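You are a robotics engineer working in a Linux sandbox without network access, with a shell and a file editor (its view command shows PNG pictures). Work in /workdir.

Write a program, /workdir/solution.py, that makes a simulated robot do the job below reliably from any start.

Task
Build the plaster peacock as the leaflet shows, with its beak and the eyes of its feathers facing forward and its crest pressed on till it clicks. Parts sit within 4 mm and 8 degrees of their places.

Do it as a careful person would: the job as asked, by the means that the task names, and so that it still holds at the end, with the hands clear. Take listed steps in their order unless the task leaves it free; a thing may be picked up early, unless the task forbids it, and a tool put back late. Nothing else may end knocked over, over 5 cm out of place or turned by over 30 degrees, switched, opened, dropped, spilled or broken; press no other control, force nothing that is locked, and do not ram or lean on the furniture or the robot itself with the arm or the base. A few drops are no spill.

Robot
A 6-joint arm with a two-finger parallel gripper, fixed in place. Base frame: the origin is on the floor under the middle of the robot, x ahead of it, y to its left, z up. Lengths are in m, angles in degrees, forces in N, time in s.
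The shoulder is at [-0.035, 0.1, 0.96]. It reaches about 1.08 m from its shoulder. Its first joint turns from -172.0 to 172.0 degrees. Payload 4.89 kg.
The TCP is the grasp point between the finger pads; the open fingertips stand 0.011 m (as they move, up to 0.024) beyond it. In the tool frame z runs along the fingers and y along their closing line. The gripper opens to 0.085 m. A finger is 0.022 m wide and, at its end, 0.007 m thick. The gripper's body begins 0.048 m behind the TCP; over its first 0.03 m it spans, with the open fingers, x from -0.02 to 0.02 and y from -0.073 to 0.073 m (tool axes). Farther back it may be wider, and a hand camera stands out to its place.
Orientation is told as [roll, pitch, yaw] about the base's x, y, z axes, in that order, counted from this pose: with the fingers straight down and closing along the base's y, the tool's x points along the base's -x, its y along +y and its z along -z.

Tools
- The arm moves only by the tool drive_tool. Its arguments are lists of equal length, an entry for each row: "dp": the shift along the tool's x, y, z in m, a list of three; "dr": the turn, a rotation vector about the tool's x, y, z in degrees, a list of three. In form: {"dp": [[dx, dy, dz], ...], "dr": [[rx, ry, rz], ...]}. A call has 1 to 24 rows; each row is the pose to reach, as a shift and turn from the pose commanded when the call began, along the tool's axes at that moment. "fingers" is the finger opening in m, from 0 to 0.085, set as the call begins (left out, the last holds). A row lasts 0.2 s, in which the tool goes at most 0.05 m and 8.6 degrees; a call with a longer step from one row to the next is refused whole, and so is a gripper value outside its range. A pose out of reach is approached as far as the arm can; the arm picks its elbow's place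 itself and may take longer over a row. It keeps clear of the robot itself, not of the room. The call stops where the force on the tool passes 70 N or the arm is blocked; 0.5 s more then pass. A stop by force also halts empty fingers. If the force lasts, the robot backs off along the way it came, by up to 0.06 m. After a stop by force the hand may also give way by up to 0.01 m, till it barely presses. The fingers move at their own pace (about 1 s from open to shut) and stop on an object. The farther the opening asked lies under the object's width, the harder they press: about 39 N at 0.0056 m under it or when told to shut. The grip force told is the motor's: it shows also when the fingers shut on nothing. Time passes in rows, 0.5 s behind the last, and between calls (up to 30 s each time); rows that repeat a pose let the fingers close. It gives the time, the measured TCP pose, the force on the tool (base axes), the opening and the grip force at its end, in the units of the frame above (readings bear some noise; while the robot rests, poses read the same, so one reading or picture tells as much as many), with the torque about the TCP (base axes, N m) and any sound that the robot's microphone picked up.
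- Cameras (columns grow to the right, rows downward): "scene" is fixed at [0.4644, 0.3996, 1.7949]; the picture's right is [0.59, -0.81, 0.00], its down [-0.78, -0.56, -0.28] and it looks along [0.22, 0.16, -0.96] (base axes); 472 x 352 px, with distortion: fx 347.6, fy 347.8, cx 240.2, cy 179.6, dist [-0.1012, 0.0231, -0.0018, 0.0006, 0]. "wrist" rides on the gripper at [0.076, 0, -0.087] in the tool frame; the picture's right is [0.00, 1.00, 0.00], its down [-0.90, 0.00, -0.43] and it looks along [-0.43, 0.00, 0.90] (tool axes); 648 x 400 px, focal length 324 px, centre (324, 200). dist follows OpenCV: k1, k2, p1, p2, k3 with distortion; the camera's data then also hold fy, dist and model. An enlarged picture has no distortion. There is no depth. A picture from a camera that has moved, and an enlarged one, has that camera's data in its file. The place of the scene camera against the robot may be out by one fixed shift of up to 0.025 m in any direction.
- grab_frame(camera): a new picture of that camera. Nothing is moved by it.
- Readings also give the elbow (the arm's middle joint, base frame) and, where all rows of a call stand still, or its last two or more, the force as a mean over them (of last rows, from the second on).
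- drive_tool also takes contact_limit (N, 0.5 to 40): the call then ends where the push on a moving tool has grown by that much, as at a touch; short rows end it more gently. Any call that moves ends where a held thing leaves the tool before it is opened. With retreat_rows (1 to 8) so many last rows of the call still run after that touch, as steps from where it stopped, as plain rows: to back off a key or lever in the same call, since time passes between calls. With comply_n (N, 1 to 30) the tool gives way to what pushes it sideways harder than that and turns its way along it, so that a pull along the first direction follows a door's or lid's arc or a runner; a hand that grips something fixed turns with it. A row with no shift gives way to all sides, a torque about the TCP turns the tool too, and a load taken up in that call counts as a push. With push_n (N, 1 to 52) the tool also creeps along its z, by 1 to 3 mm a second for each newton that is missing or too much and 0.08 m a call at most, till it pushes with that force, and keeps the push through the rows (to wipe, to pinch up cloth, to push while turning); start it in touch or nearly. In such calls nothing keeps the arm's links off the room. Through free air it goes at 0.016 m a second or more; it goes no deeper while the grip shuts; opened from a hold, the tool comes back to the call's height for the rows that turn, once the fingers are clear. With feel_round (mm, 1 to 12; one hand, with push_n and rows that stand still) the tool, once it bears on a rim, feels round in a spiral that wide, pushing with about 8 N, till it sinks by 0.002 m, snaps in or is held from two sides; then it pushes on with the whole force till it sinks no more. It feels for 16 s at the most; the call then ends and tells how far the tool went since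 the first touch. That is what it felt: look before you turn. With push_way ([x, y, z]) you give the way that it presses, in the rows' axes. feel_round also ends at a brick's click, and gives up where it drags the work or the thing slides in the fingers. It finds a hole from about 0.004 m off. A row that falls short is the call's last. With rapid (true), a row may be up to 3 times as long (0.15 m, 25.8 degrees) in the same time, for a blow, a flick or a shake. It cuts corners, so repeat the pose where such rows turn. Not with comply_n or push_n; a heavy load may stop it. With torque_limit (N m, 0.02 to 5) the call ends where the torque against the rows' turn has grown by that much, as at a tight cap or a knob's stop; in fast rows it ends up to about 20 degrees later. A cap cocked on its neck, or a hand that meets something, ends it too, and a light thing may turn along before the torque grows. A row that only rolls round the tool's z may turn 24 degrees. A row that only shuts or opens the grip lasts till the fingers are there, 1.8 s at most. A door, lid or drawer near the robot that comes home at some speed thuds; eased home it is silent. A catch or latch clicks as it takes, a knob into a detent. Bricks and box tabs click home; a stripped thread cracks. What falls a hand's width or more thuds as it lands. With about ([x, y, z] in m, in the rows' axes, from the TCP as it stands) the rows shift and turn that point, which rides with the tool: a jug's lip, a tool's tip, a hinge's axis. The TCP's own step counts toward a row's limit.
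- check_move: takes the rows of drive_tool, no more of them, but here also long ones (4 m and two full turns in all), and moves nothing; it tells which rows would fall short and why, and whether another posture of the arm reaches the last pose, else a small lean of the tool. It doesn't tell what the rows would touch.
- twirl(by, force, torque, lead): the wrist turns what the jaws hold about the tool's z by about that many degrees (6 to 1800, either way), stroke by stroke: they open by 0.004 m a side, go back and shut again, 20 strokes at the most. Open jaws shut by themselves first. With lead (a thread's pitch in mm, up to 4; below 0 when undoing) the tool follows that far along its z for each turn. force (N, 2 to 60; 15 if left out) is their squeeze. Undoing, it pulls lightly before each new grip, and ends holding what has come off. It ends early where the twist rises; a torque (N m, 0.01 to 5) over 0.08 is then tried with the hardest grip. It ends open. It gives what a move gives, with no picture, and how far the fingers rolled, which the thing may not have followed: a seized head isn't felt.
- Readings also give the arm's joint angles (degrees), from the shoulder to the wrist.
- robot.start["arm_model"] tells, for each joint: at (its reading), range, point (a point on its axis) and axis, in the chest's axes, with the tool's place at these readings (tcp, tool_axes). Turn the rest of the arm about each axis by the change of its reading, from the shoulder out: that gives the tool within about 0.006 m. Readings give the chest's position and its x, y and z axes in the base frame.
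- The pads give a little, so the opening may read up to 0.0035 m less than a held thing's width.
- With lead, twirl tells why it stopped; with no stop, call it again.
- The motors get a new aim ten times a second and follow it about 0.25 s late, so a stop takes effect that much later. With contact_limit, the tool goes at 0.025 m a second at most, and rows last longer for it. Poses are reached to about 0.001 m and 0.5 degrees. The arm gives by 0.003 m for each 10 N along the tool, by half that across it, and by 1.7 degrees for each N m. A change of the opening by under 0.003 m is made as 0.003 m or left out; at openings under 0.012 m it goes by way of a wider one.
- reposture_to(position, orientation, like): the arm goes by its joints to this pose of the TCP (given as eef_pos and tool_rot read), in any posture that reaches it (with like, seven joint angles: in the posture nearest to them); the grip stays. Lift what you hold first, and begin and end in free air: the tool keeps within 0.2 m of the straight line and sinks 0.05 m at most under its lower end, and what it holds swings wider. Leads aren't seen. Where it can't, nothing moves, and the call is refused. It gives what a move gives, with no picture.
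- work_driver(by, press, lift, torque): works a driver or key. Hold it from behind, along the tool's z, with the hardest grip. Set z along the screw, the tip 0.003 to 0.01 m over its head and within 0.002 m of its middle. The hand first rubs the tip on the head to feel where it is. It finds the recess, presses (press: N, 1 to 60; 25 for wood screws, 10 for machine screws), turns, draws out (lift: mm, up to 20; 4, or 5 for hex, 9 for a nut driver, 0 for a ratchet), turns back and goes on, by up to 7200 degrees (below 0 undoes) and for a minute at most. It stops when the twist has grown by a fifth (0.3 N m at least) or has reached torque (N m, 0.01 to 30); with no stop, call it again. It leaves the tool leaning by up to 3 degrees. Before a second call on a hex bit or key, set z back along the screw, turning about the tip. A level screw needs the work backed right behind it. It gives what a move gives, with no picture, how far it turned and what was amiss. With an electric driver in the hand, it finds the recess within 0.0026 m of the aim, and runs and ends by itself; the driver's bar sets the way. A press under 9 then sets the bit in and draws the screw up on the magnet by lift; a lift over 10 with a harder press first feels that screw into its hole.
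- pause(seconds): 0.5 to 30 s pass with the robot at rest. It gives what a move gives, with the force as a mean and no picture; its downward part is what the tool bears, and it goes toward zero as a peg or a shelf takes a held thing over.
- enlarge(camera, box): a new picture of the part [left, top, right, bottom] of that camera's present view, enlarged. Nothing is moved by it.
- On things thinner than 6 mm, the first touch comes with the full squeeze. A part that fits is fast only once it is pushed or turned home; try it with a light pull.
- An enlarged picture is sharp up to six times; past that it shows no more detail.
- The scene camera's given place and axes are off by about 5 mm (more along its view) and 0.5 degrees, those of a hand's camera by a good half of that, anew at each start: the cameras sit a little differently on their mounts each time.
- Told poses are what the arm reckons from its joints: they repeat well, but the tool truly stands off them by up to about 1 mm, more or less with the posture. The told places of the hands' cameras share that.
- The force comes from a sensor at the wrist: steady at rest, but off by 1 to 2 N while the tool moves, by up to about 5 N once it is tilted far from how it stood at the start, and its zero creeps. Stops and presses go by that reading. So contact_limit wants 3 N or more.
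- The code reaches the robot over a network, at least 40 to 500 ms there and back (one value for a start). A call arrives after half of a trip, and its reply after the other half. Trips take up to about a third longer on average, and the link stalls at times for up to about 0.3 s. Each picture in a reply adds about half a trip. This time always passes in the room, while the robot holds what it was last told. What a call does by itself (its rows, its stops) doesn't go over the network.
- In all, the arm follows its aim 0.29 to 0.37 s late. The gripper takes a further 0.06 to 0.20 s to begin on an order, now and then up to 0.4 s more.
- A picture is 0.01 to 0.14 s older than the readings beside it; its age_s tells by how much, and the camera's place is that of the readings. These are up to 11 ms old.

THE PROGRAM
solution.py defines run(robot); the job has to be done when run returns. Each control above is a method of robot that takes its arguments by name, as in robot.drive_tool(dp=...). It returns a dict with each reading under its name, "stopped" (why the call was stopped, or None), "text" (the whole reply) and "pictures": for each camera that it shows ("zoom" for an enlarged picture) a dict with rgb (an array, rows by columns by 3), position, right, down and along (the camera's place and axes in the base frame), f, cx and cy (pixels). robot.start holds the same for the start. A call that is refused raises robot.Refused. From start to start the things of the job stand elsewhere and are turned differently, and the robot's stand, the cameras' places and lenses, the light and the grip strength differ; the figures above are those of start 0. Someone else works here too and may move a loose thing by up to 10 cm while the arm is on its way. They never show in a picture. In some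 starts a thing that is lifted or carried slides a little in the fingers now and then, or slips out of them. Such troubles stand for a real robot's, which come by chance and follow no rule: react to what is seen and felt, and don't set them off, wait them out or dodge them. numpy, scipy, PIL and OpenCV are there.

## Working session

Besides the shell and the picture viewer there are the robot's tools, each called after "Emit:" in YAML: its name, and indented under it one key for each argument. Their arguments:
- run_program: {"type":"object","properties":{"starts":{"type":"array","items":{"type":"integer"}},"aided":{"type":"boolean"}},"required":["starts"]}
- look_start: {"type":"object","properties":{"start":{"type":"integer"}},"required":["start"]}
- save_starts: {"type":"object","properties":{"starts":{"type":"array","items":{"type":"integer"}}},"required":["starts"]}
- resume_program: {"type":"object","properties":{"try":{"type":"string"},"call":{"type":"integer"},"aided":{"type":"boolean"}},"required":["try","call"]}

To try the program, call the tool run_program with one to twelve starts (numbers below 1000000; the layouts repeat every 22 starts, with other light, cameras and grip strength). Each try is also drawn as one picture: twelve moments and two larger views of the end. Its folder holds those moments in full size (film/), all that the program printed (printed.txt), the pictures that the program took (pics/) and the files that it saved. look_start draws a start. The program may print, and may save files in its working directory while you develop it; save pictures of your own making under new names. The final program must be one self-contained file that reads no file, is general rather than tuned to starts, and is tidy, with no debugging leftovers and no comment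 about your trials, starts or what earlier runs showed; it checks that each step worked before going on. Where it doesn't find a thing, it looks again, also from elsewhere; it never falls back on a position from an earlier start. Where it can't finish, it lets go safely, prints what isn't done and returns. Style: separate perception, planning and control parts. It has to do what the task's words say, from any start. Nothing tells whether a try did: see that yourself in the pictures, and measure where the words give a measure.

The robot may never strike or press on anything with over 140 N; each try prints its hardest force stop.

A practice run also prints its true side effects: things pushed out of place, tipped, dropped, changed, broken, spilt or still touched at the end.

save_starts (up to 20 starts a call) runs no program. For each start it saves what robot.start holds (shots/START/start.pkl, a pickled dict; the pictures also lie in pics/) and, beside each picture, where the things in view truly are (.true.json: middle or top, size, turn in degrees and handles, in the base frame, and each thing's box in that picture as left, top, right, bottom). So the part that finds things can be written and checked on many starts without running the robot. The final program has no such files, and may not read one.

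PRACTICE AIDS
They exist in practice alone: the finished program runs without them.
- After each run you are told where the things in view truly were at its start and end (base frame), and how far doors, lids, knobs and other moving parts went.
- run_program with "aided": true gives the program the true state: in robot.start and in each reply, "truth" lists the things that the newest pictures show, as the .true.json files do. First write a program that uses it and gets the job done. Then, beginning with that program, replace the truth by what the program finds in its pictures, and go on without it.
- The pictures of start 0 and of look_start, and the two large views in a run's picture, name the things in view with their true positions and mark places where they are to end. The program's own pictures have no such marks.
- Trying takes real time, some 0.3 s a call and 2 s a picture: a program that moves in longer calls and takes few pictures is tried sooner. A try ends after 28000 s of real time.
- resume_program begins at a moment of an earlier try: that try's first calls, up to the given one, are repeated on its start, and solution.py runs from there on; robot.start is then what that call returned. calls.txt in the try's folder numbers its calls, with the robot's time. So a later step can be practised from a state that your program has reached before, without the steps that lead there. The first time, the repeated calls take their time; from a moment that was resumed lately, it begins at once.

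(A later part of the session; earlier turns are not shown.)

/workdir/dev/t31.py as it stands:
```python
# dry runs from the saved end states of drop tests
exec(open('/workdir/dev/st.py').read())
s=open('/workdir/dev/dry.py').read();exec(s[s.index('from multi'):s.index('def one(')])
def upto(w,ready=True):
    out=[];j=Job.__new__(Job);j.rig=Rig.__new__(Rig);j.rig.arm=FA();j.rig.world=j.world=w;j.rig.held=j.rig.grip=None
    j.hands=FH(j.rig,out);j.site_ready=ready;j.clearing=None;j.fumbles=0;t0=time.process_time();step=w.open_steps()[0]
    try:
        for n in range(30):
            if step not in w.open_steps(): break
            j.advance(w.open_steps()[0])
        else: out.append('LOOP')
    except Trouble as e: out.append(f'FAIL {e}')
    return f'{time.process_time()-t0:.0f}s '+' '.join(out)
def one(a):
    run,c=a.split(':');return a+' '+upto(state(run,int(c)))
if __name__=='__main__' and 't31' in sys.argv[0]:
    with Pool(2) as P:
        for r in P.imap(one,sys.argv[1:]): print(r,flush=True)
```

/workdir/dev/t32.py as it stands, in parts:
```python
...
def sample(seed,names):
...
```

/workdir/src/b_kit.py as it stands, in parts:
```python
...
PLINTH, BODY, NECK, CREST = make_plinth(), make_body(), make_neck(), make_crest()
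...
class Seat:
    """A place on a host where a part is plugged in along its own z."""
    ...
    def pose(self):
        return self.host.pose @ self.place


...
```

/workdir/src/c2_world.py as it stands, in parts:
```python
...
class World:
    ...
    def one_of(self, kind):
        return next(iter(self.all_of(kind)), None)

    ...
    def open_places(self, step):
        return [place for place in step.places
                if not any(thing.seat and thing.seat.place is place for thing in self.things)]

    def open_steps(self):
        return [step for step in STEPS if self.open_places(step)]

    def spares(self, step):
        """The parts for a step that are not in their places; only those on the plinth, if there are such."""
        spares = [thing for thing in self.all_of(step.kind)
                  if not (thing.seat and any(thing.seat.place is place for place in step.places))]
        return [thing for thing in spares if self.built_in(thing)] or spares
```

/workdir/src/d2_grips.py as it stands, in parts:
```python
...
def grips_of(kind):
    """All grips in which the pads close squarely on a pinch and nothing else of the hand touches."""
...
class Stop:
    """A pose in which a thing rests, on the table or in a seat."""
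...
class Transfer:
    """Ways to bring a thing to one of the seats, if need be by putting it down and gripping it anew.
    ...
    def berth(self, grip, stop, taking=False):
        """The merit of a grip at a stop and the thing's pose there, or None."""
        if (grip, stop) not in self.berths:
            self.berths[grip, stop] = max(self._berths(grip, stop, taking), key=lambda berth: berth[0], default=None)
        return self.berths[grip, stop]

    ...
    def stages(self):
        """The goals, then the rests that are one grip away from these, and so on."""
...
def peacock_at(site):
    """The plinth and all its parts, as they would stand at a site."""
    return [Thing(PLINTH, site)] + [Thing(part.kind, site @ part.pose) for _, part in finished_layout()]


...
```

View /workdir/m0.png

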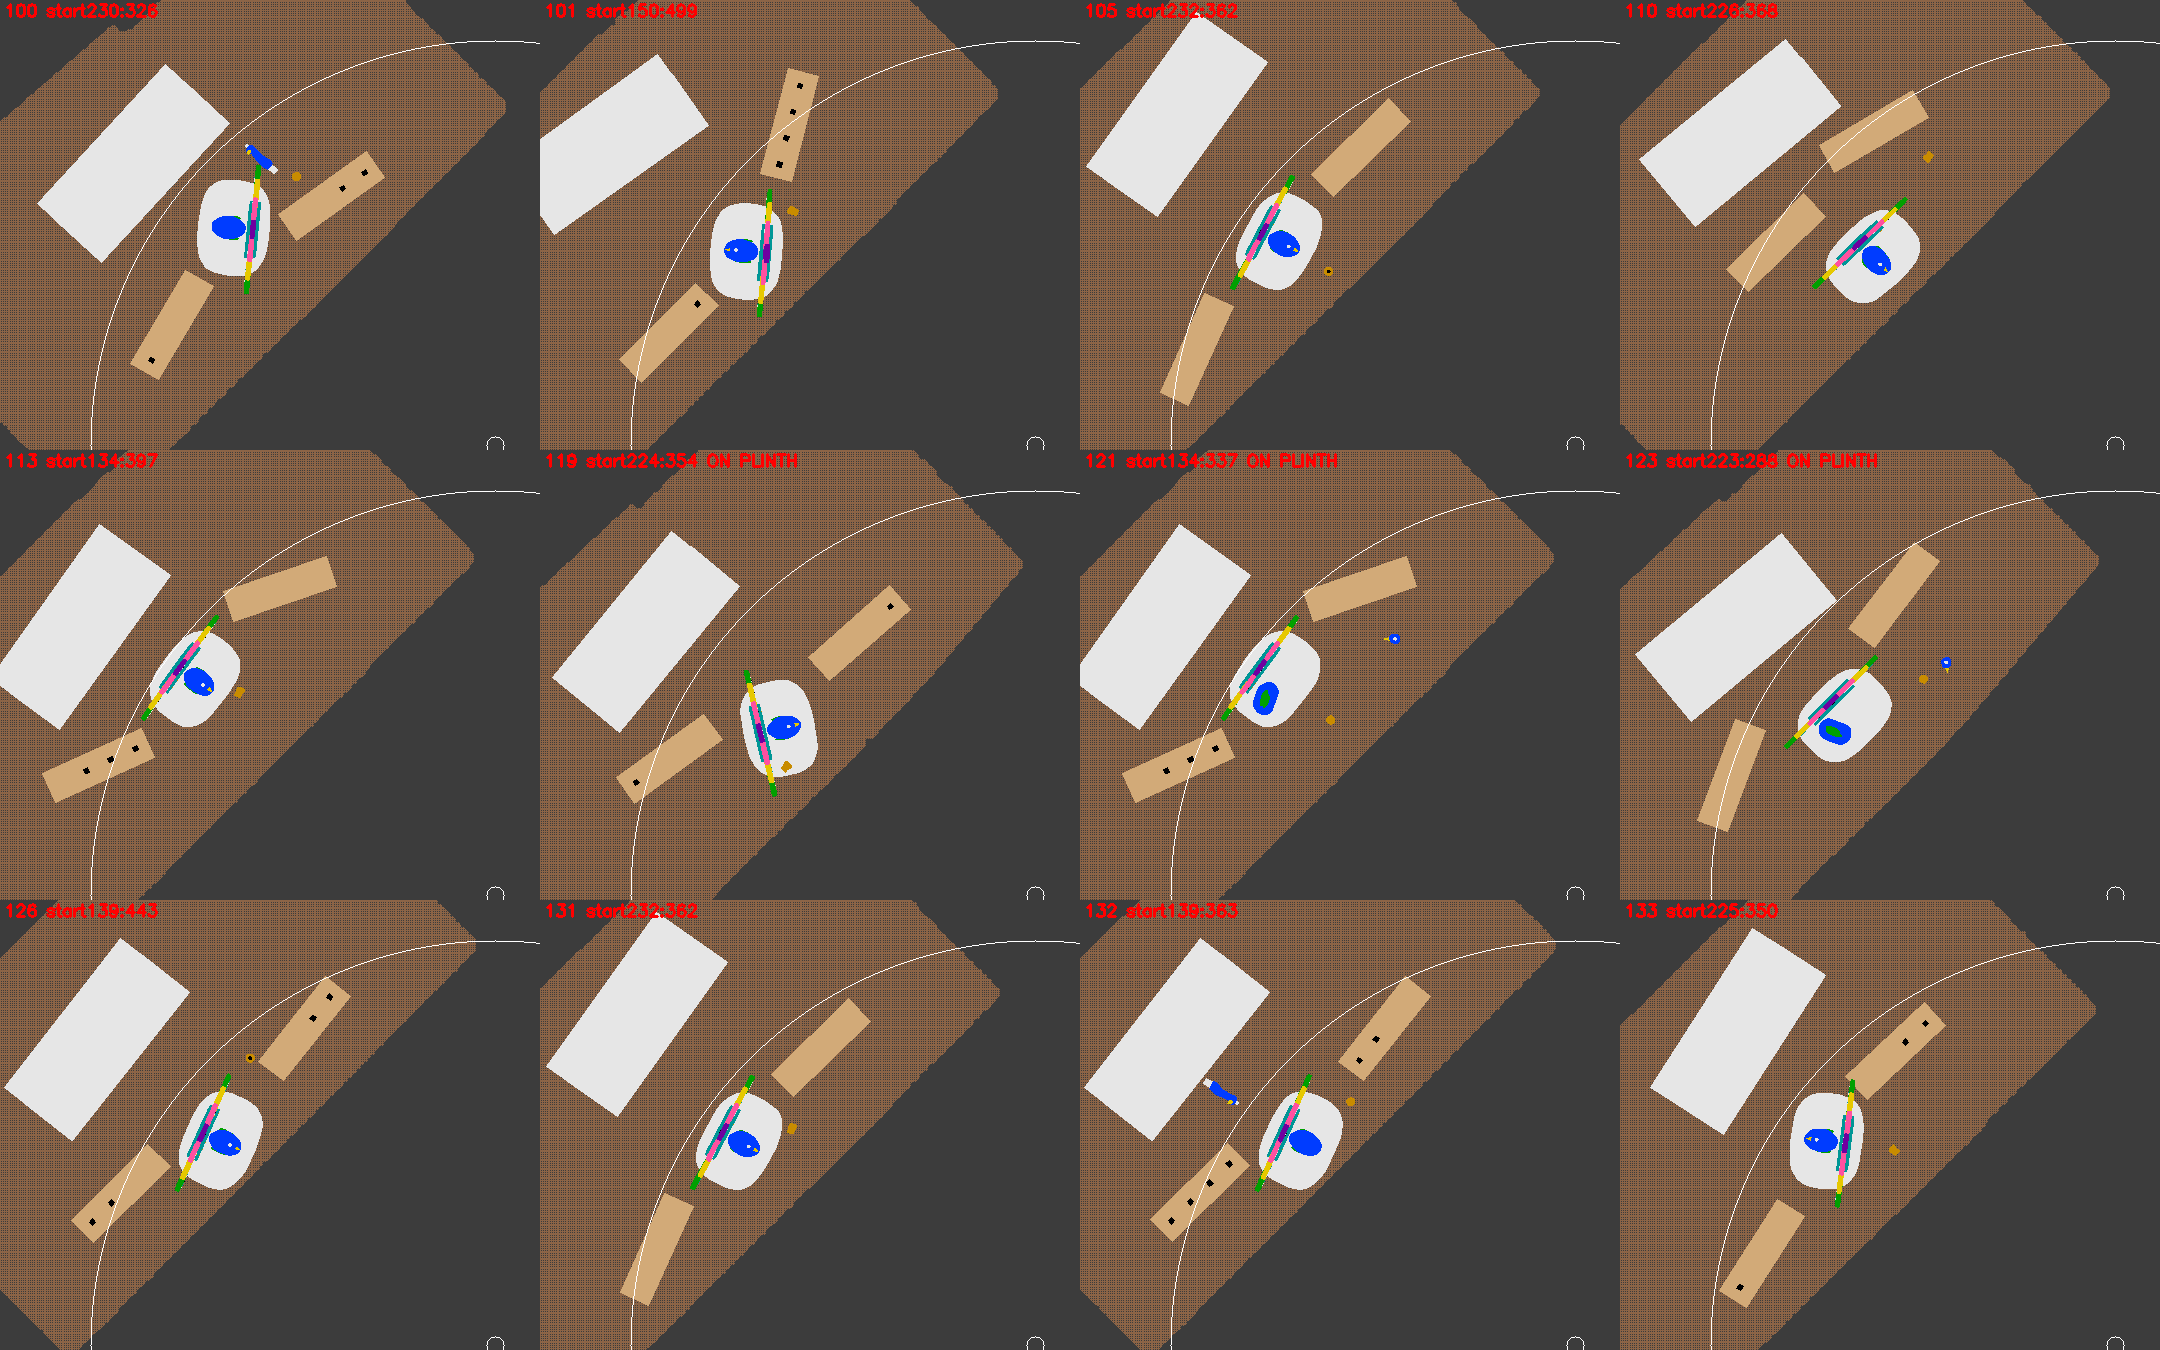

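```bash
cd /workdir && export OMP_NUM_THREADS=1 && cat > dev/t33.py <<'E'
exec(open('/workdir/dev/t32.py').read())
np.set_printoptions(precision=2,suppress=True,linewidth=200)
for k in (CREST,NECK,BODY): print(k.name,[r[2,:3] for r in k.rests],len(grips_of(k)))
for g in grips_of(CREST): print('%.2f'%g.cost,g.tool[:3,2],g.touch[:3,3]*1e3,g.shows_peg)
for seed in map(int,sys.argv[2].split(',')):
    w,n=sample(seed,sys.argv[1].split(','));step=w.open_steps()[0];t=w.spares(step)[0]
    seats=[Seat(w.one_of(step.host),p,step.depth) for p in w.open_places(step)]
    T=Transfer(w,t,seats,peacock_at(w.one_of(PLINTH).pose));here=Stop(t.pose)
    G=grips_of(t.kind);print(n,t.pose[2,:3],'take',[i for i,g in enumerate(G) if T.berth(g,here,True)])
    for st in T.stages(): print('  stops',len(st),sorted({round(s.pose[2,2],1) for s in st}),'grips',[i for i,g in enumerate(G) if any(T.berth(g,s) for s in st)])
E
python dev/t33.py body,neck,crest 110,133,105,131
```

```text
crest [array([0., 0., 1.]), array([ 0.38, -0.92,  0.13]), array([-0.,  0., -1.])] 288
neck [array([0., 0., 1.]), array([-0.98,  0.2 , -0.03]), array([ 0.98,  0.2 , -0.03]), array([-0.56, -0.83, -0.01]), array([ 0.56, -0.83, -0.01])] 2030
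body [array([0., 0., 1.]), array([ 0., -0., -1.]), array([0.99, 0.11, 0.06]), array([-0.99,  0.11,  0.06])] 720
0.00 [ 0.  0. -1.] [ 0.  0. 13.] True
0.00 [ 0.  0. -1.] [ 0.  0. 13.] True
0.03 [ 0.   -0.17 -0.98] [ 0.  0. 13.] True
0.03 [ 0.    0.17 -0.98] [ 0.  0. 13.] True
0.03 [ 0.    0.17 -0.98] [ 0.  0. 13.] True
0.03 [ 0.   -0.17 -0.98] [ 0.  0. 13.] True
0.10 [ 0.  0. -1.] [ 0.  0. 17.] True
0.10 [ 0.  0. -1.] [ 0.  0. 17.] True
0.12 [ 0.   -0.34 -0.94] [ 0.  0. 13.] True
0.12 [ 0.    0.34 -0.94] [ 0.  0. 13.] True
0.12 [ 0.    0.34 -0.94] [ 0.  0. 13.] True
0.12 [ 0.   -0.34 -0.94] [ 0.  0. 13.] True
0.13 [ 0.   -0.17 -0.98] [ 0.  0. 17.] True
0.13 [ 0.    0.17 -0.98] [ 0.  0. 17.] True
0.13 [ 0.    0.17 -0.98] [ 0.  0. 17.] True
0.13 [ 0.   -0.17 -0.98] [ 0.  0. 17.] True
0.20 [ 0.  0. -1.] [ 7.  0. 20.] True
0.20 [ 0.  0. -1.] [ 7.  0. 20.] True
0.22 [ 0.   -0.34 -0.94] [ 0.  0. 17.] True
0.22 [ 0.    0.34 -0.94] [ 0.  0. 17.] True
0.22 [ 0.    0.34 -0.94] [ 0.  0. 17.] True
0.22 [ 0.   -0.34 -0.94] [ 0.  0. 17.] True
0.23 [ 0.   -0.17 -0.98] [ 7.  0. 20.] True
0.23 [ 0.    0.17 -0.98] [ 7.  0. 20.] True
0.23 [ 0.    0.17 -0.98] [ 7.  0. 20.] True
0.23 [ 0.   -0.17 -0.98] [ 7.  0. 20.] True
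0.27 [ 0.   -0.5  -0.87] [ 0.  0. 13.] True
0.27 [ 0.    0.5  -0.87] [ 0.  0. 13.] True
0.27 [ 0.    0.5  -0.87] [ 0.  0. 13.] True
0.27 [ 0.   -0.5  -0.87] [ 0.  0. 13.] True
0.30 [ 0.  0. -1.] [-7.  0. 20.] True
0.30 [ 0.  0. -1.] [-7.  0. 20.] True
0.32 [ 0.   -0.34 -0.94] [ 7.  0. 20.] True
0.32 [ 0.    0.34 -0.94] [ 7.  0. 20.] True
0.32 [ 0.    0.34 -0.94] [ 7.  0. 20.] True
0.32 [ 0.   -0.34 -0.94] [ 7.  0. 20.] True
0.33 [ 0.   -0.17 -0.98] [-7.  0. 20.] True
0.33 [ 0.    0.17 -0.98] [-7.  0. 20.] True
0.33 [ 0.    0.17 -0.98] [-7.  0. 20.] True
0.33 [ 0.   -0.17 -0.98] [-7.  0. 20.] True
0.37 [ 0.   -0.5  -0.87] [ 0.  0. 17.] True
0.37 [ 0.    0.5  -0.87] [ 0.  0. 17.] True
0.37 [ 0.    0.5  -0.87] [ 0.  0. 17.] True
0.37 [ 0.   -0.5  -0.87] [ 0.  0. 17.] True
0.42 [ 0.   -0.34 -0.94] [-7.  0. 20.] True
0.42 [ 0.    0.34 -0.94] [-7.  0. 20.] True
0.42 [ 0.    0.34 -0.94] [-7.  0. 20.] True
0.42 [ 0.   -0.34 -0.94] [-7.  0. 20.] True
0.47 [ 0.   -0.5  -0.87] [ 7.  0. 20.] True
0.47 [ 0.    0.5  -0.87] [ 7.  0. 20.] True
0.47 [ 0.    0.5  -0.87] [ 7.  0. 20.] True
0.47 [ 0.   -0.5  -0.87] [ 7.  0. 20.] True
0.47 [ 0.   -0.64 -0.77] [ 0.  0. 13.] True
0.47 [ 0.    0.64 -0.77] [ 0.  0. 13.] True
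0.47 [ 0.    0.64 -0.77] [ 0.  0. 13.] True
0.47 [ 0.   -0.64 -0.77] [ 0.  0. 13.] True
0.57 [ 0.   -0.5  -0.87] [-7.  0. 20.] True
0.57 [ 0.    0.5  -0.87] [-7.  0. 20.] True
0.57 [ 0.    0.5  -0.87] [-7.  0. 20.] True
0.57 [ 0.   -0.5  -0.87] [-7.  0. 20.] True
0.57 [ 0.   -0.64 -0.77] [ 0.  0. 17.] True
0.57 [ 0.    0.64 -0.77] [ 0.  0. 17.] True
0.57 [ 0.    0.64 -0.77] [ 0.  0. 17.] True
0.57 [ 0.   -0.64 -0.77] [ 0.  0. 17.] True
0.67 [ 0.   -0.64 -0.77] [ 7.  0. 20.] True
0.67 [ 0.    0.64 -0.77] [ 7.  0. 20.] True
0.67 [ 0.    0.64 -0.77] [ 7.  0. 20.] True
0.67 [ 0.   -0.64 -0.77] [ 7.  0. 20.] True
0.74 [ 0.   -0.77 -0.64] [ 0.  0. 13.] True
0.74 [ 0.    0.77 -0.64] [ 0.  0. 13.] True
0.74 [ 0.    0.77 -0.64] [ 0.  0. 13.] True
0.74 [ 0.   -0.77 -0.64] [ 0.  0. 13.] True
0.77 [ 0.   -0.64 -0.77] [-7.  0. 20.] True
0.77 [ 0.    0.64 -0.77] [-7.  0. 20.] True
0.77 [ 0.    0.64 -0.77] [-7.  0. 20.] True
0.77 [ 0.   -0.64 -0.77] [-7.  0. 20.] True
0.84 [ 0.   -0.77 -0.64] [ 0.  0. 17.] True
0.84 [ 0.    0.77 -0.64] [ 0.  0. 17.] True
0.84 [ 0.    0.77 -0.64] [ 0.  0. 17.] True
0.84 [ 0.   -0.77 -0.64] [ 0.  0. 17.] True
0.94 [ 0.   -0.77 -0.64] [ 7.  0. 20.] True
0.94 [ 0.    0.77 -0.64] [ 7.  0. 20.] True
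0.94 [ 0.    0.77 -0.64] [ 7.  0. 20.] True
0.94 [ 0.   -0.77 -0.64] [ 7.  0. 20.] True
1.04 [ 0.   -0.77 -0.64] [-7.  0. 20.] True
1.04 [ 0.    0.77 -0.64] [-7.  0. 20.] True
1.04 [ 0.    0.77 -0.64] [-7.  0. 20.] True
1.04 [ 0.   -0.77 -0.64] [-7.  0. 20.] True
1.07 [ 0.   -0.87 -0.5 ] [ 0.  0. 13.] True
1.07 [ 0.    0.87 -0.5 ] [ 0.  0. 13.] True
1.07 [ 0.    0.87 -0.5 ] [ 0.  0. 13.] True
1.07 [ 0.   -0.87 -0.5 ] [ 0.  0. 13.] True
1.17 [ 0.   -0.87 -0.5 ] [ 0.  0. 17.] True
1.17 [ 0.    0.87 -0.5 ] [ 0.  0. 17.] True
1.17 [ 0.    0.87 -0.5 ] [ 0.  0. 17.] True
1.17 [ 0.   -0.87 -0.5 ] [ 0.  0. 17.] True
1.27 [ 0.   -0.87 -0.5 ] [ 7.  0. 20.] True
1.27 [ 0.    0.87 -0.5 ] [ 7.  0. 20.] True
1.27 [ 0.    0.87 -0.5 ] [ 7.  0. 20.] True
1.27 [ 0.   -0.87 -0.5 ] [ 7.  0. 20.] True
1.37 [ 0.   -0.87 -0.5 ] [-7.  0. 20.] True
1.37 [ 0.    0.87 -0.5 ] [-7.  0. 20.] True
1.37 [ 0.    0.87 -0.5 ] [-7.  0. 20.] True
1.37 [ 0.   -0.87 -0.5 ] [-7.  0. 20.] True
1.45 [ 0.   -0.94 -0.34] [ 0.  0. 13.] True
1.45 [ 0.    0.94 -0.34] [ 0.  0. 13.] True
1.45 [ 0.    0.94 -0.34] [ 0.  0. 13.] True
1.45 [ 0.   -0.94 -0.34] [ 0.  0. 13.] True
1.55 [ 0.   -0.94 -0.34] [ 0.  0. 17.] True
1.55 [ 0.    0.94 -0.34] [ 0.  0. 17.] True
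1.55 [ 0.    0.94 -0.34] [ 0.  0. 17.] True
1.55 [ 0.   -0.94 -0.34] [ 0.  0. 17.] True
1.65 [ 0.   -0.94 -0.34] [ 7.  0. 20.] True
1.65 [ 0.    0.94 -0.34] [ 7.  0. 20.] True
1.65 [ 0.    0.94 -0.34] [ 7.  0. 20.] True
1.65 [ 0.   -0.94 -0.34] [ 7.  0. 20.] True
1.75 [ 0.   -0.94 -0.34] [-7.  0. 20.] True
1.75 [ 0.    0.94 -0.34] [-7.  0. 20.] True
1.75 [ 0.    0.94 -0.34] [-7.  0. 20.] True
1.75 [ 0.   -0.94 -0.34] [-7.  0. 20.] True
1.90 [ 0.   -0.98 -0.17] [ 0.  0. 13.] True
1.90 [ 0.    0.98 -0.17] [ 0.  0. 13.] True
1.90 [ 0.    0.98 -0.17] [ 0.  0. 13.] True
1.90 [ 0.   -0.98 -0.17] [ 0.  0. 13.] True
2.00 [ 0.   -0.98 -0.17] [ 0.  0. 17.] True
2.00 [ 0.    0.98 -0.17] [ 0.  0. 17.] True
2.00 [ 0.    0.98 -0.17] [ 0.  0. 17.] True
2.00 [ 0.   -0.98 -0.17] [ 0.  0. 17.] True
2.10 [ 0.   -0.98 -0.17] [ 7.  0. 20.] True
2.10 [ 0.    0.98 -0.17] [ 7.  0. 20.] True
2.10 [ 0.    0.98 -0.17] [ 7.  0. 20.] True
2.10 [ 0.   -0.98 -0.17] [ 7.  0. 20.] True
2.20 [ 0.   -0.98 -0.17] [-7.  0. 20.] True
2.20 [ 0.    0.98 -0.17] [-7.  0. 20.] True
2.20 [ 0.    0.98 -0.17] [-7.  0. 20.] True
2.20 [ 0.   -0.98 -0.17] [-7.  0. 20.] True
2.40 [ 0. -0.  1.] [ 0.  0. 13.] True
2.40 [ 0.   -0.17  0.98] [ 0.  0. 13.] True
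2.40 [ 0.   -0.34  0.94] [ 0.  0. 13.] True
2.40 [ 0.   -0.5   0.87] [ 0.  0. 13.] True
2.40 [ 0.   -0.64  0.77] [ 0.  0. 13.] True
2.40 [ 0.   -0.77  0.64] [ 0.  0. 13.] True
2.40 [ 0.   -0.87  0.5 ] [ 0.  0. 13.] True
2.40 [ 0.   -0.94  0.34] [ 0.  0. 13.] True
2.40 [ 0.   -0.98  0.17] [ 0.  0. 13.] True
2.40 [ 0. -1. -0.] [ 0.  0. 13.] True
2.40 [ 0.  1. -0.] [ 0.  0. 13.] True
2.40 [0.   0.98 0.17] [ 0.  0. 13.] True
2.40 [0.   0.94 0.34] [ 0.  0. 13.] True
2.40 [0.   0.87 0.5 ] [ 0.  0. 13.] True
2.40 [0.   0.77 0.64] [ 0.  0. 13.] True
2.40 [0.   0.64 0.77] [ 0.  0. 13.] True
2.40 [0.   0.5  0.87] [ 0.  0. 13.] True
2.40 [0.   0.34 0.94] [ 0.  0. 13.] True
2.40 [0.   0.17 0.98] [ 0.  0. 13.] True
2.40 [0. 0. 1.] [ 0.  0. 13.] True
2.40 [0.   0.17 0.98] [ 0.  0. 13.] True
2.40 [0.   0.34 0.94] [ 0.  0. 13.] True
2.40 [0.   0.5  0.87] [ 0.  0. 13.] True
2.40 [0.   0.64 0.77] [ 0.  0. 13.] True
2.40 [0.   0.77 0.64] [ 0.  0. 13.] True
2.40 [0.   0.87 0.5 ] [ 0.  0. 13.] True
2.40 [0.   0.94 0.34] [ 0.  0. 13.] True
2.40 [0.   0.98 0.17] [ 0.  0. 13.] True
2.40 [ 0.  1. -0.] [ 0.  0. 13.] True
2.40 [ 0. -1. -0.] [ 0.  0. 13.] True
2.40 [ 0.   -0.98  0.17] [ 0.  0. 13.] True
2.40 [ 0.   -0.94  0.34] [ 0.  0. 13.] True
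2.40 [ 0.   -0.87  0.5 ] [ 0.  0. 13.] True
2.40 [ 0.   -0.77  0.64] [ 0.  0. 13.] True
2.40 [ 0.   -0.64  0.77] [ 0.  0. 13.] True
2.40 [ 0.   -0.5   0.87] [ 0.  0. 13.] True
2.40 [ 0.   -0.34  0.94] [ 0.  0. 13.] True
2.40 [ 0.   -0.17  0.98] [ 0.  0. 13.] True
2.50 [ 0. -0.  1.] [ 0.  0. 17.] True
2.50 [ 0.   -0.17  0.98] [ 0.  0. 17.] True
2.50 [ 0.   -0.34  0.94] [ 0.  0. 17.] True
2.50 [ 0.   -0.5   0.87] [ 0.  0. 17.] True
2.50 [ 0.   -0.64  0.77] [ 0.  0. 17.] True
2.50 [ 0.   -0.77  0.64] [ 0.  0. 17.] True
2.50 [ 0.   -0.87  0.5 ] [ 0.  0. 17.] True
2.50 [ 0.   -0.94  0.34] [ 0.  0. 17.] True
2.50 [ 0.   -0.98  0.17] [ 0.  0. 17.] True
2.50 [ 0. -1. -0.] [ 0.  0. 17.] True
2.50 [ 0.  1. -0.] [ 0.  0. 17.] True
2.50 [0.   0.98 0.17] [ 0.  0. 17.] True
2.50 [0.   0.94 0.34] [ 0.  0. 17.] True
2.50 [0.   0.87 0.5 ] [ 0.  0. 17.] True
2.50 [0.   0.77 0.64] [ 0.  0. 17.] True
2.50 [0.   0.64 0.77] [ 0.  0. 17.] True
2.50 [0.   0.5  0.87] [ 0.  0. 17.] True
2.50 [0.   0.34 0.94] [ 0.  0. 17.] True
2.50 [0.   0.17 0.98] [ 0.  0. 17.] True
2.50 [0. 0. 1.] [ 0.  0. 17.] True
2.50 [0.   0.17 0.98] [ 0.  0. 17.] True
2.50 [0.   0.34 0.94] [ 0.  0. 17.] True
2.50 [0.   0.5  0.87] [ 0.  0. 17.] True
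2.50 [0.   0.64 0.77] [ 0.  0. 17.] True
2.50 [0.   0.77 0.64] [ 0.  0. 17.] True
2.50 [0.   0.87 0.5 ] [ 0.  0. 17.] True
2.50 [0.   0.94 0.34] [ 0.  0. 17.] True
2.50 [0.   0.98 0.17] [ 0.  0. 17.] True
2.50 [ 0.  1. -0.] [ 0.  0. 17.] True
2.50 [ 0. -1. -0.] [ 0.  0. 17.] True
2.50 [ 0.   -0.98  0.17] [ 0.  0. 17.] True
2.50 [ 0.   -0.94  0.34] [ 0.  0. 17.] True
2.50 [ 0.   -0.87  0.5 ] [ 0.  0. 17.] True
2.50 [ 0.   -0.77  0.64] [ 0.  0. 17.] True
2.50 [ 0.   -0.64  0.77] [ 0.  0. 17.] True
2.50 [ 0.   -0.5   0.87] [ 0.  0. 17.] True
2.50 [ 0.   -0.34  0.94] [ 0.  0. 17.] True
2.50 [ 0.   -0.17  0.98] [ 0.  0. 17.] True
2.60 [ 0. -0.  1.] [ 7.  0. 20.] True
2.60 [ 0.   -0.17  0.98] [ 7.  0. 20.] True
2.60 [ 0.   -0.34  0.94] [ 7.  0. 20.] True
2.60 [ 0.   -0.5   0.87] [ 7.  0. 20.] True
2.60 [ 0.   -0.64  0.77] [ 7.  0. 20.] True
2.60 [ 0.   -0.77  0.64] [ 7.  0. 20.] True
2.60 [ 0.   -0.87  0.5 ] [ 7.  0. 20.] True
2.60 [ 0.   -0.94  0.34] [ 7.  0. 20.] True
2.60 [ 0.   -0.98  0.17] [ 7.  0. 20.] True
2.60 [ 0. -1. -0.] [ 7.  0. 20.] True
2.60 [ 0.  1. -0.] [ 7.  0. 20.] True
2.60 [0.   0.98 0.17] [ 7.  0. 20.] True
2.60 [0.   0.94 0.34] [ 7.  0. 20.] True
2.60 [0.   0.87 0.5 ] [ 7.  0. 20.] True
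2.60 [0.   0.77 0.64] [ 7.  0. 20.] True
2.60 [0.   0.64 0.77] [ 7.  0. 20.] True
2.60 [0.   0.5  0.87] [ 7.  0. 20.] True
2.60 [0.   0.34 0.94] [ 7.  0. 20.] True
2.60 [0.   0.17 0.98] [ 7.  0. 20.] True
2.60 [0. 0. 1.] [ 7.  0. 20.] True
2.60 [0.   0.17 0.98] [ 7.  0. 20.] True
2.60 [0.   0.34 0.94] [ 7.  0. 20.] True
2.60 [0.   0.5  0.87] [ 7.  0. 20.] True
2.60 [0.   0.64 0.77] [ 7.  0. 20.] True
2.60 [0.   0.77 0.64] [ 7.  0. 20.] True
2.60 [0.   0.87 0.5 ] [ 7.  0. 20.] True
2.60 [0.   0.94 0.34] [ 7.  0. 20.] True
2.60 [0.   0.98 0.17] [ 7.  0. 20.] True
2.60 [ 0.  1. -0.] [ 7.  0. 20.] True
2.60 [ 0. -1. -0.] [ 7.  0. 20.] True
2.60 [ 0.   -0.98  0.17] [ 7.  0. 20.] True
2.60 [ 0.   -0.94  0.34] [ 7.  0. 20.] True
2.60 [ 0.   -0.87  0.5 ] [ 7.  0. 20.] True
2.60 [ 0.   -0.77  0.64] [ 7.  0. 20.] True
2.60 [ 0.   -0.64  0.77] [ 7.  0. 20.] True
2.60 [ 0.   -0.5   0.87] [ 7.  0. 20.] True
2.60 [ 0.   -0.34  0.94] [ 7.  0. 20.] True
2.60 [ 0.   -0.17  0.98] [ 7.  0. 20.] True
2.70 [ 0. -0.  1.] [-7.  0. 20.] True
2.70 [ 0.   -0.17  0.98] [-7.  0. 20.] True
2.70 [ 0.   -0.34  0.94] [-7.  0. 20.] True
2.70 [ 0.   -0.5   0.87] [-7.  0. 20.] True
2.70 [ 0.   -0.64  0.77] [-7.  0. 20.] True
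2.70 [ 0.   -0.77  0.64] [-7.  0. 20.] True
2.70 [ 0.   -0.87  0.5 ] [-7.  0. 20.] True
2.70 [ 0.   -0.94  0.34] [-7.  0. 20.] True
2.70 [ 0.   -0.98  0.17] [-7.  0. 20.] True
2.70 [ 0. -1. -0.] [-7.  0. 20.] True
2.70 [ 0.  1. -0.] [-7.  0. 20.] True
2.70 [0.   0.98 0.17] [-7.  0. 20.] True
2.70 [0.   0.94 0.34] [-7.  0. 20.] True
2.70 [0.   0.87 0.5 ] [-7.  0. 20.] True
2.70 [0.   0.77 0.64] [-7.  0. 20.] True
2.70 [0.   0.64 0.77] [-7.  0. 20.] True
2.70 [0.   0.5  0.87] [-7.  0. 20.] True
2.70 [0.   0.34 0.94] [-7.  0. 20.] True
2.70 [0.   0.17 0.98] [-7.  0. 20.] True
2.70 [0. 0. 1.] [-7.  0. 20.] True
2.70 [0.   0.17 0.98] [-7.  0. 20.] True
2.70 [0.   0.34 0.94] [-7.  0. 20.] True
2.70 [0.   0.5  0.87] [-7.  0. 20.] True
2.70 [0.   0.64 0.77] [-7.  0. 20.] True
2.70 [0.   0.77 0.64] [-7.  0. 20.] True
2.70 [0.   0.87 0.5 ] [-7.  0. 20.] True
2.70 [0.   0.94 0.34] [-7.  0. 20.] True
2.70 [0.   0.98 0.17] [-7.  0. 20.] True
2.70 [ 0.  1. -0.] [-7.  0. 20.] True
2.70 [ 0. -1. -0.] [-7.  0. 20.] True
2.70 [ 0.   -0.98  0.17] [-7.  0. 20.] True
2.70 [ 0.   -0.94  0.34] [-7.  0. 20.] True
2.70 [ 0.   -0.87  0.5 ] [-7.  0. 20.] True
2.70 [ 0.   -0.77  0.64] [-7.  0. 20.] True
2.70 [ 0.   -0.64  0.77] [-7.  0. 20.] True
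2.70 [ 0.   -0.5   0.87] [-7.  0. 20.] True
2.70 [ 0.   -0.34  0.94] [-7.  0. 20.] True
2.70 [ 0.   -0.17  0.98] [-7.  0. 20.] True
110 start226:368  [ 0.38 -0.92  0.13] take [97, 99, 100, 102, 113, 115, 116, 118, 128, 129, 130, 131, 132, 133, 134, 135, 218, 219, 220, 221, 222, 237, 238, 239, 240, 241, 259, 260, 261, 262, 263, 264, 265, 278, 279, 280, 281, 282, 283, 284]
  stops 1 [np.float64(1.0)] grips [0, 1, 2, 3, 4, 5, 6, 7, 12, 13, 14, 15, 16, 17, 18, 19, 20, 21, 22, 23, 24, 25, 30, 31, 32, 33, 34, 35, 36, 37, 38, 39, 40, 41, 42, 43, 44, 45, 46, 47, 48, 49, 50, 51, 56, 57, 58, 59, 64, 65, 66, 67, 72, 73, 74, 75, 80, 82, 85, 87, 96, 98, 101, 103]
  stops 3 [np.float64(1.0)] grips [0, 1, 2, 3, 4, 5, 6, 7, 12, 13, 14, 15, 16, 17, 18, 19, 20, 21, 22, 23, 24, 25, 30, 31, 32, 33, 34, 35, 36, 37, 38, 39, 40, 41, 42, 43, 44, 45, 46, 47, 48, 49, 50, 51, 56, 57, 58, 59, 60, 61, 62, 63, 64, 66, 73, 75, 77, 79, 85, 87, 93, 95, 101, 103]
  stops 3 [np.float64(1.0)] grips [0, 1, 2, 3, 4, 5, 6, 7, 12, 13, 14, 15, 16, 17, 18, 19, 20, 21, 22, 23, 24, 25, 30, 31, 32, 33, 34, 35, 36, 37, 38, 39, 40, 41, 42, 43, 44, 45, 46, 47, 48, 49, 50, 51, 56, 57, 58, 59, 60, 61, 62, 63, 64, 66, 73, 75, 77, 79, 85, 87, 93, 95, 101, 103]
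  stops 3 [np.float64(1.0)] grips [0, 1, 2, 3, 4, 5, 6, 7, 12, 13, 14, 15, 16, 17, 18, 19, 20, 21, 22, 23, 24, 25, 30, 31, 32, 33, 34, 35, 36, 37, 38, 39, 40, 41, 42, 43, 44, 45, 46, 47, 48, 49, 50, 51, 56, 57, 58, 59, 60, 61, 62, 63, 64, 66, 73, 75, 77, 79, 85, 87, 93, 95, 101, 103]
  stops 3 [np.float64(1.0)] grips [0, 1, 2, 3, 4, 5, 6, 7, 12, 13, 14, 15, 16, 17, 18, 19, 20, 21, 22, 23, 24, 25, 30, 31, 32, 33, 34, 35, 36, 37, 38, 39, 40, 41, 42, 43, 44, 45, 46, 47, 48, 49, 50, 51, 56, 57, 58, 59, 60, 61, 62, 63, 64, 66, 73, 75, 77, 79, 85, 87, 93, 95, 101, 103]
133 start225:350  [ 0.38 -0.92  0.13] take [116, 118, 128, 129, 130, 131, 132, 134, 218, 219, 220, 221, 222, 237, 238, 239, 240, 241, 259, 260, 261, 262, 263, 264, 265, 278, 279, 280, 281, 282, 283, 284]
  stops 1 [np.float64(1.0)] grips [0, 1, 2, 3, 4, 5, 6, 7, 12, 13, 14, 15, 16, 17, 18, 19, 20, 21, 22, 23, 24, 25, 30, 31, 32, 33, 34, 35, 36, 37, 38, 39, 40, 41, 42, 43, 44, 45, 46, 47, 48, 49, 50, 51, 56, 57, 58, 59, 64, 65, 66, 67, 72, 73, 74, 75, 80, 82, 85, 87, 96, 98, 101, 103]
  stops 3 [np.float64(1.0)] grips [0, 1, 2, 3, 4, 5, 6, 7, 12, 13, 14, 15, 16, 17, 18, 19, 20, 21, 22, 23, 24, 25, 30, 31, 32, 33, 34, 35, 36, 37, 38, 39, 40, 41, 42, 43, 44, 45, 46, 47, 48, 49, 50, 51, 56, 57, 58, 59, 60, 61, 62, 63, 64, 66, 73, 75, 77, 79, 85, 87, 93, 95, 101, 103]
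  stops 3 [np.float64(1.0)] grips [0, 1, 2, 3, 4, 5, 6, 7, 12, 13, 14, 15, 16, 17, 18, 19, 20, 21, 22, 23, 24, 25, 30, 31, 32, 33, 34, 35, 36, 37, 38, 39, 40, 41, 42, 43, 44, 45, 46, 47, 48, 49, 50, 51, 56, 57, 58, 59, 60, 61, 62, 63, 64, 66, 73, 75, 77, 79, 85, 87, 93, 95, 101, 103]
  stops 3 [np.float64(1.0)] grips [0, 1, 2, 3, 4, 5, 6, 7, 12, 13, 14, 15, 16, 17, 18, 19, 20, 21, 22, 23, 24, 25, 30, 31, 32, 33, 34, 35, 36, 37, 38, 39, 40, 41, 42, 43, 44, 45, 46, 47, 48, 49, 50, 51, 56, 57, 58, 59, 60, 61, 62, 63, 64, 66, 73, 75, 77, 79, 85, 87, 93, 95, 101, 103]
  stops 3 [np.float64(1.0)] grips [0, 1, 2, 3, 4, 5, 6, 7, 12, 13, 14, 15, 16, 17, 18, 19, 20, 21, 22, 23, 24, 25, 30, 31, 32, 33, 34, 35, 36, 37, 38, 39, 40, 41, 42, 43, 44, 45, 46, 47, 48, 49, 50, 51, 56, 57, 58, 59, 60, 61, 62, 63, 64, 66, 73, 75, 77, 79, 85, 87, 93, 95, 101, 103]
105 start232:362  [-0.  0. -1.] take [212, 228, 229, 230, 231, 247, 248, 249, 250, 251, 252, 253, 256, 269, 270, 271, 272, 275]
  stops 1 [np.float64(1.0)] grips [0, 1, 2, 3, 4, 5, 6, 7, 12, 13, 14, 15, 16, 17, 18, 19, 20, 21, 22, 23, 24, 25, 30, 31, 32, 33, 34, 35, 36, 37, 38, 39, 40, 41, 42, 43, 44, 45, 46, 47, 48, 49, 50, 51, 56, 57, 58, 59, 64, 65, 66, 67, 72, 73, 74, 75, 80, 82, 85, 87, 96, 98, 101, 103]
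  stops 3 [np.float64(1.0)] grips [0, 1, 2, 3, 4, 5, 6, 7, 12, 13, 14, 15, 16, 17, 18, 19, 20, 21, 22, 23, 24, 25, 30, 31, 32, 33, 34, 35, 36, 37, 38, 39, 40, 41, 42, 43, 44, 45, 46, 47, 48, 49, 50, 51, 56, 57, 58, 59, 60, 61, 62, 63, 64, 66, 73, 75, 77, 79, 85, 87, 93, 95, 101, 103]
  stops 3 [np.float64(1.0)] grips [0, 1, 2, 3, 4, 5, 6, 7, 12, 13, 14, 15, 16, 17, 18, 19, 20, 21, 22, 23, 24, 25, 30, 31, 32, 33, 34, 35, 36, 37, 38, 39, 40, 41, 42, 43, 44, 45, 46, 47, 48, 49, 50, 51, 56, 57, 58, 59, 60, 61, 62, 63, 64, 66, 73, 75, 77, 79, 85, 87, 93, 95, 101, 103]
  stops 3 [np.float64(1.0)] grips [0, 1, 2, 3, 4, 5, 6, 7, 12, 13, 14, 15, 16, 17, 18, 19, 20, 21, 22, 23, 24, 25, 30, 31, 32, 33, 34, 35, 36, 37, 38, 39, 40, 41, 42, 43, 44, 45, 46, 47, 48, 49, 50, 51, 56, 57, 58, 59, 60, 61, 62, 63, 64, 66, 73, 75, 77, 79, 85, 87, 93, 95, 101, 103]
  stops 3 [np.float64(1.0)] grips [0, 1, 2, 3, 4, 5, 6, 7, 12, 13, 14, 15, 16, 17, 18, 19, 20, 21, 22, 23, 24, 25, 30, 31, 32, 33, 34, 35, 36, 37, 38, 39, 40, 41, 42, 43, 44, 45, 46, 47, 48, 49, 50, 51, 56, 57, 58, 59, 60, 61, 62, 63, 64, 66, 73, 75, 77, 79, 85, 87, 93, 95, 101, 103]
131 start232:362  [ 0.38 -0.92  0.13] take []
  stops 1 [np.float64(1.0)] grips [0, 1, 2, 3, 4, 5, 6, 7, 12, 13, 14, 15, 16, 17, 18, 19, 20, 21, 22, 23, 24, 25, 30, 31, 32, 33, 34, 35, 36, 37, 38, 39, 40, 41, 42, 43, 44, 45, 46, 47, 48, 49, 50, 51, 56, 57, 58, 59, 64, 65, 66, 67, 72, 73, 74, 75, 80, 82, 85, 87, 96, 98, 101, 103]
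  stops 3 [np.float64(1.0)] grips [0, 1, 2, 3, 4, 5, 6, 7, 12, 13, 14, 15, 16, 17, 18, 19, 20, 21, 22, 23, 24, 25, 30, 31, 32, 33, 34, 35, 36, 37, 38, 39, 40, 41, 42, 43, 44, 45, 46, 47, 48, 49, 50, 51, 56, 57, 58, 59, 60, 61, 62, 63, 64, 66, 73, 75, 77, 79, 85, 87, 93, 95, 101, 103]
  stops 3 [np.float64(1.0)] grips [0, 1, 2, 3, 4, 5, 6, 7, 12, 13, 14, 15, 16, 17, 18, 19, 20, 21, 22, 23, 24, 25, 30, 31, 32, 33, 34, 35, 36, 37, 38, 39, 40, 41, 42, 43, 44, 45, 46, 47, 48, 49, 50, 51, 56, 57, 58, 59, 60, 61, 62, 63, 64, 66, 73, 75, 77, 79, 85, 87, 93, 95, 101, 103]
  stops 3 [np.float64(1.0)] grips [0, 1, 2, 3, 4, 5, 6, 7, 12, 13, 14, 15, 16, 17, 18, 19, 20, 21, 22, 23, 24, 25, 30, 31, 32, 33, 34, 35, 36, 37, 38, 39, 40, 41, 42, 43, 44, 45, 46, 47, 48, 49, 50, 51, 56, 57, 58, 59, 60, 61, 62, 63, 64, 66, 73, 75, 77, 79, 85, 87, 93, 95, 101, 103]
  stops 3 [np.float64(1.0)] grips [0, 1, 2, 3, 4, 5, 6, 7, 12, 13, 14, 15, 16, 17, 18, 19, 20, 21, 22, 23, 24, 25, 30, 31, 32, 33, 34, 35, 36, 37, 38, 39, 40, 41, 42, 43, 44, 45, 46, 47, 48, 49, 50, 51, 56, 57, 58, 59, 60, 61, 62, 63, 64, 66, 73, 75, 77, 79, 85, 87, 93, 95, 101, 103]
```

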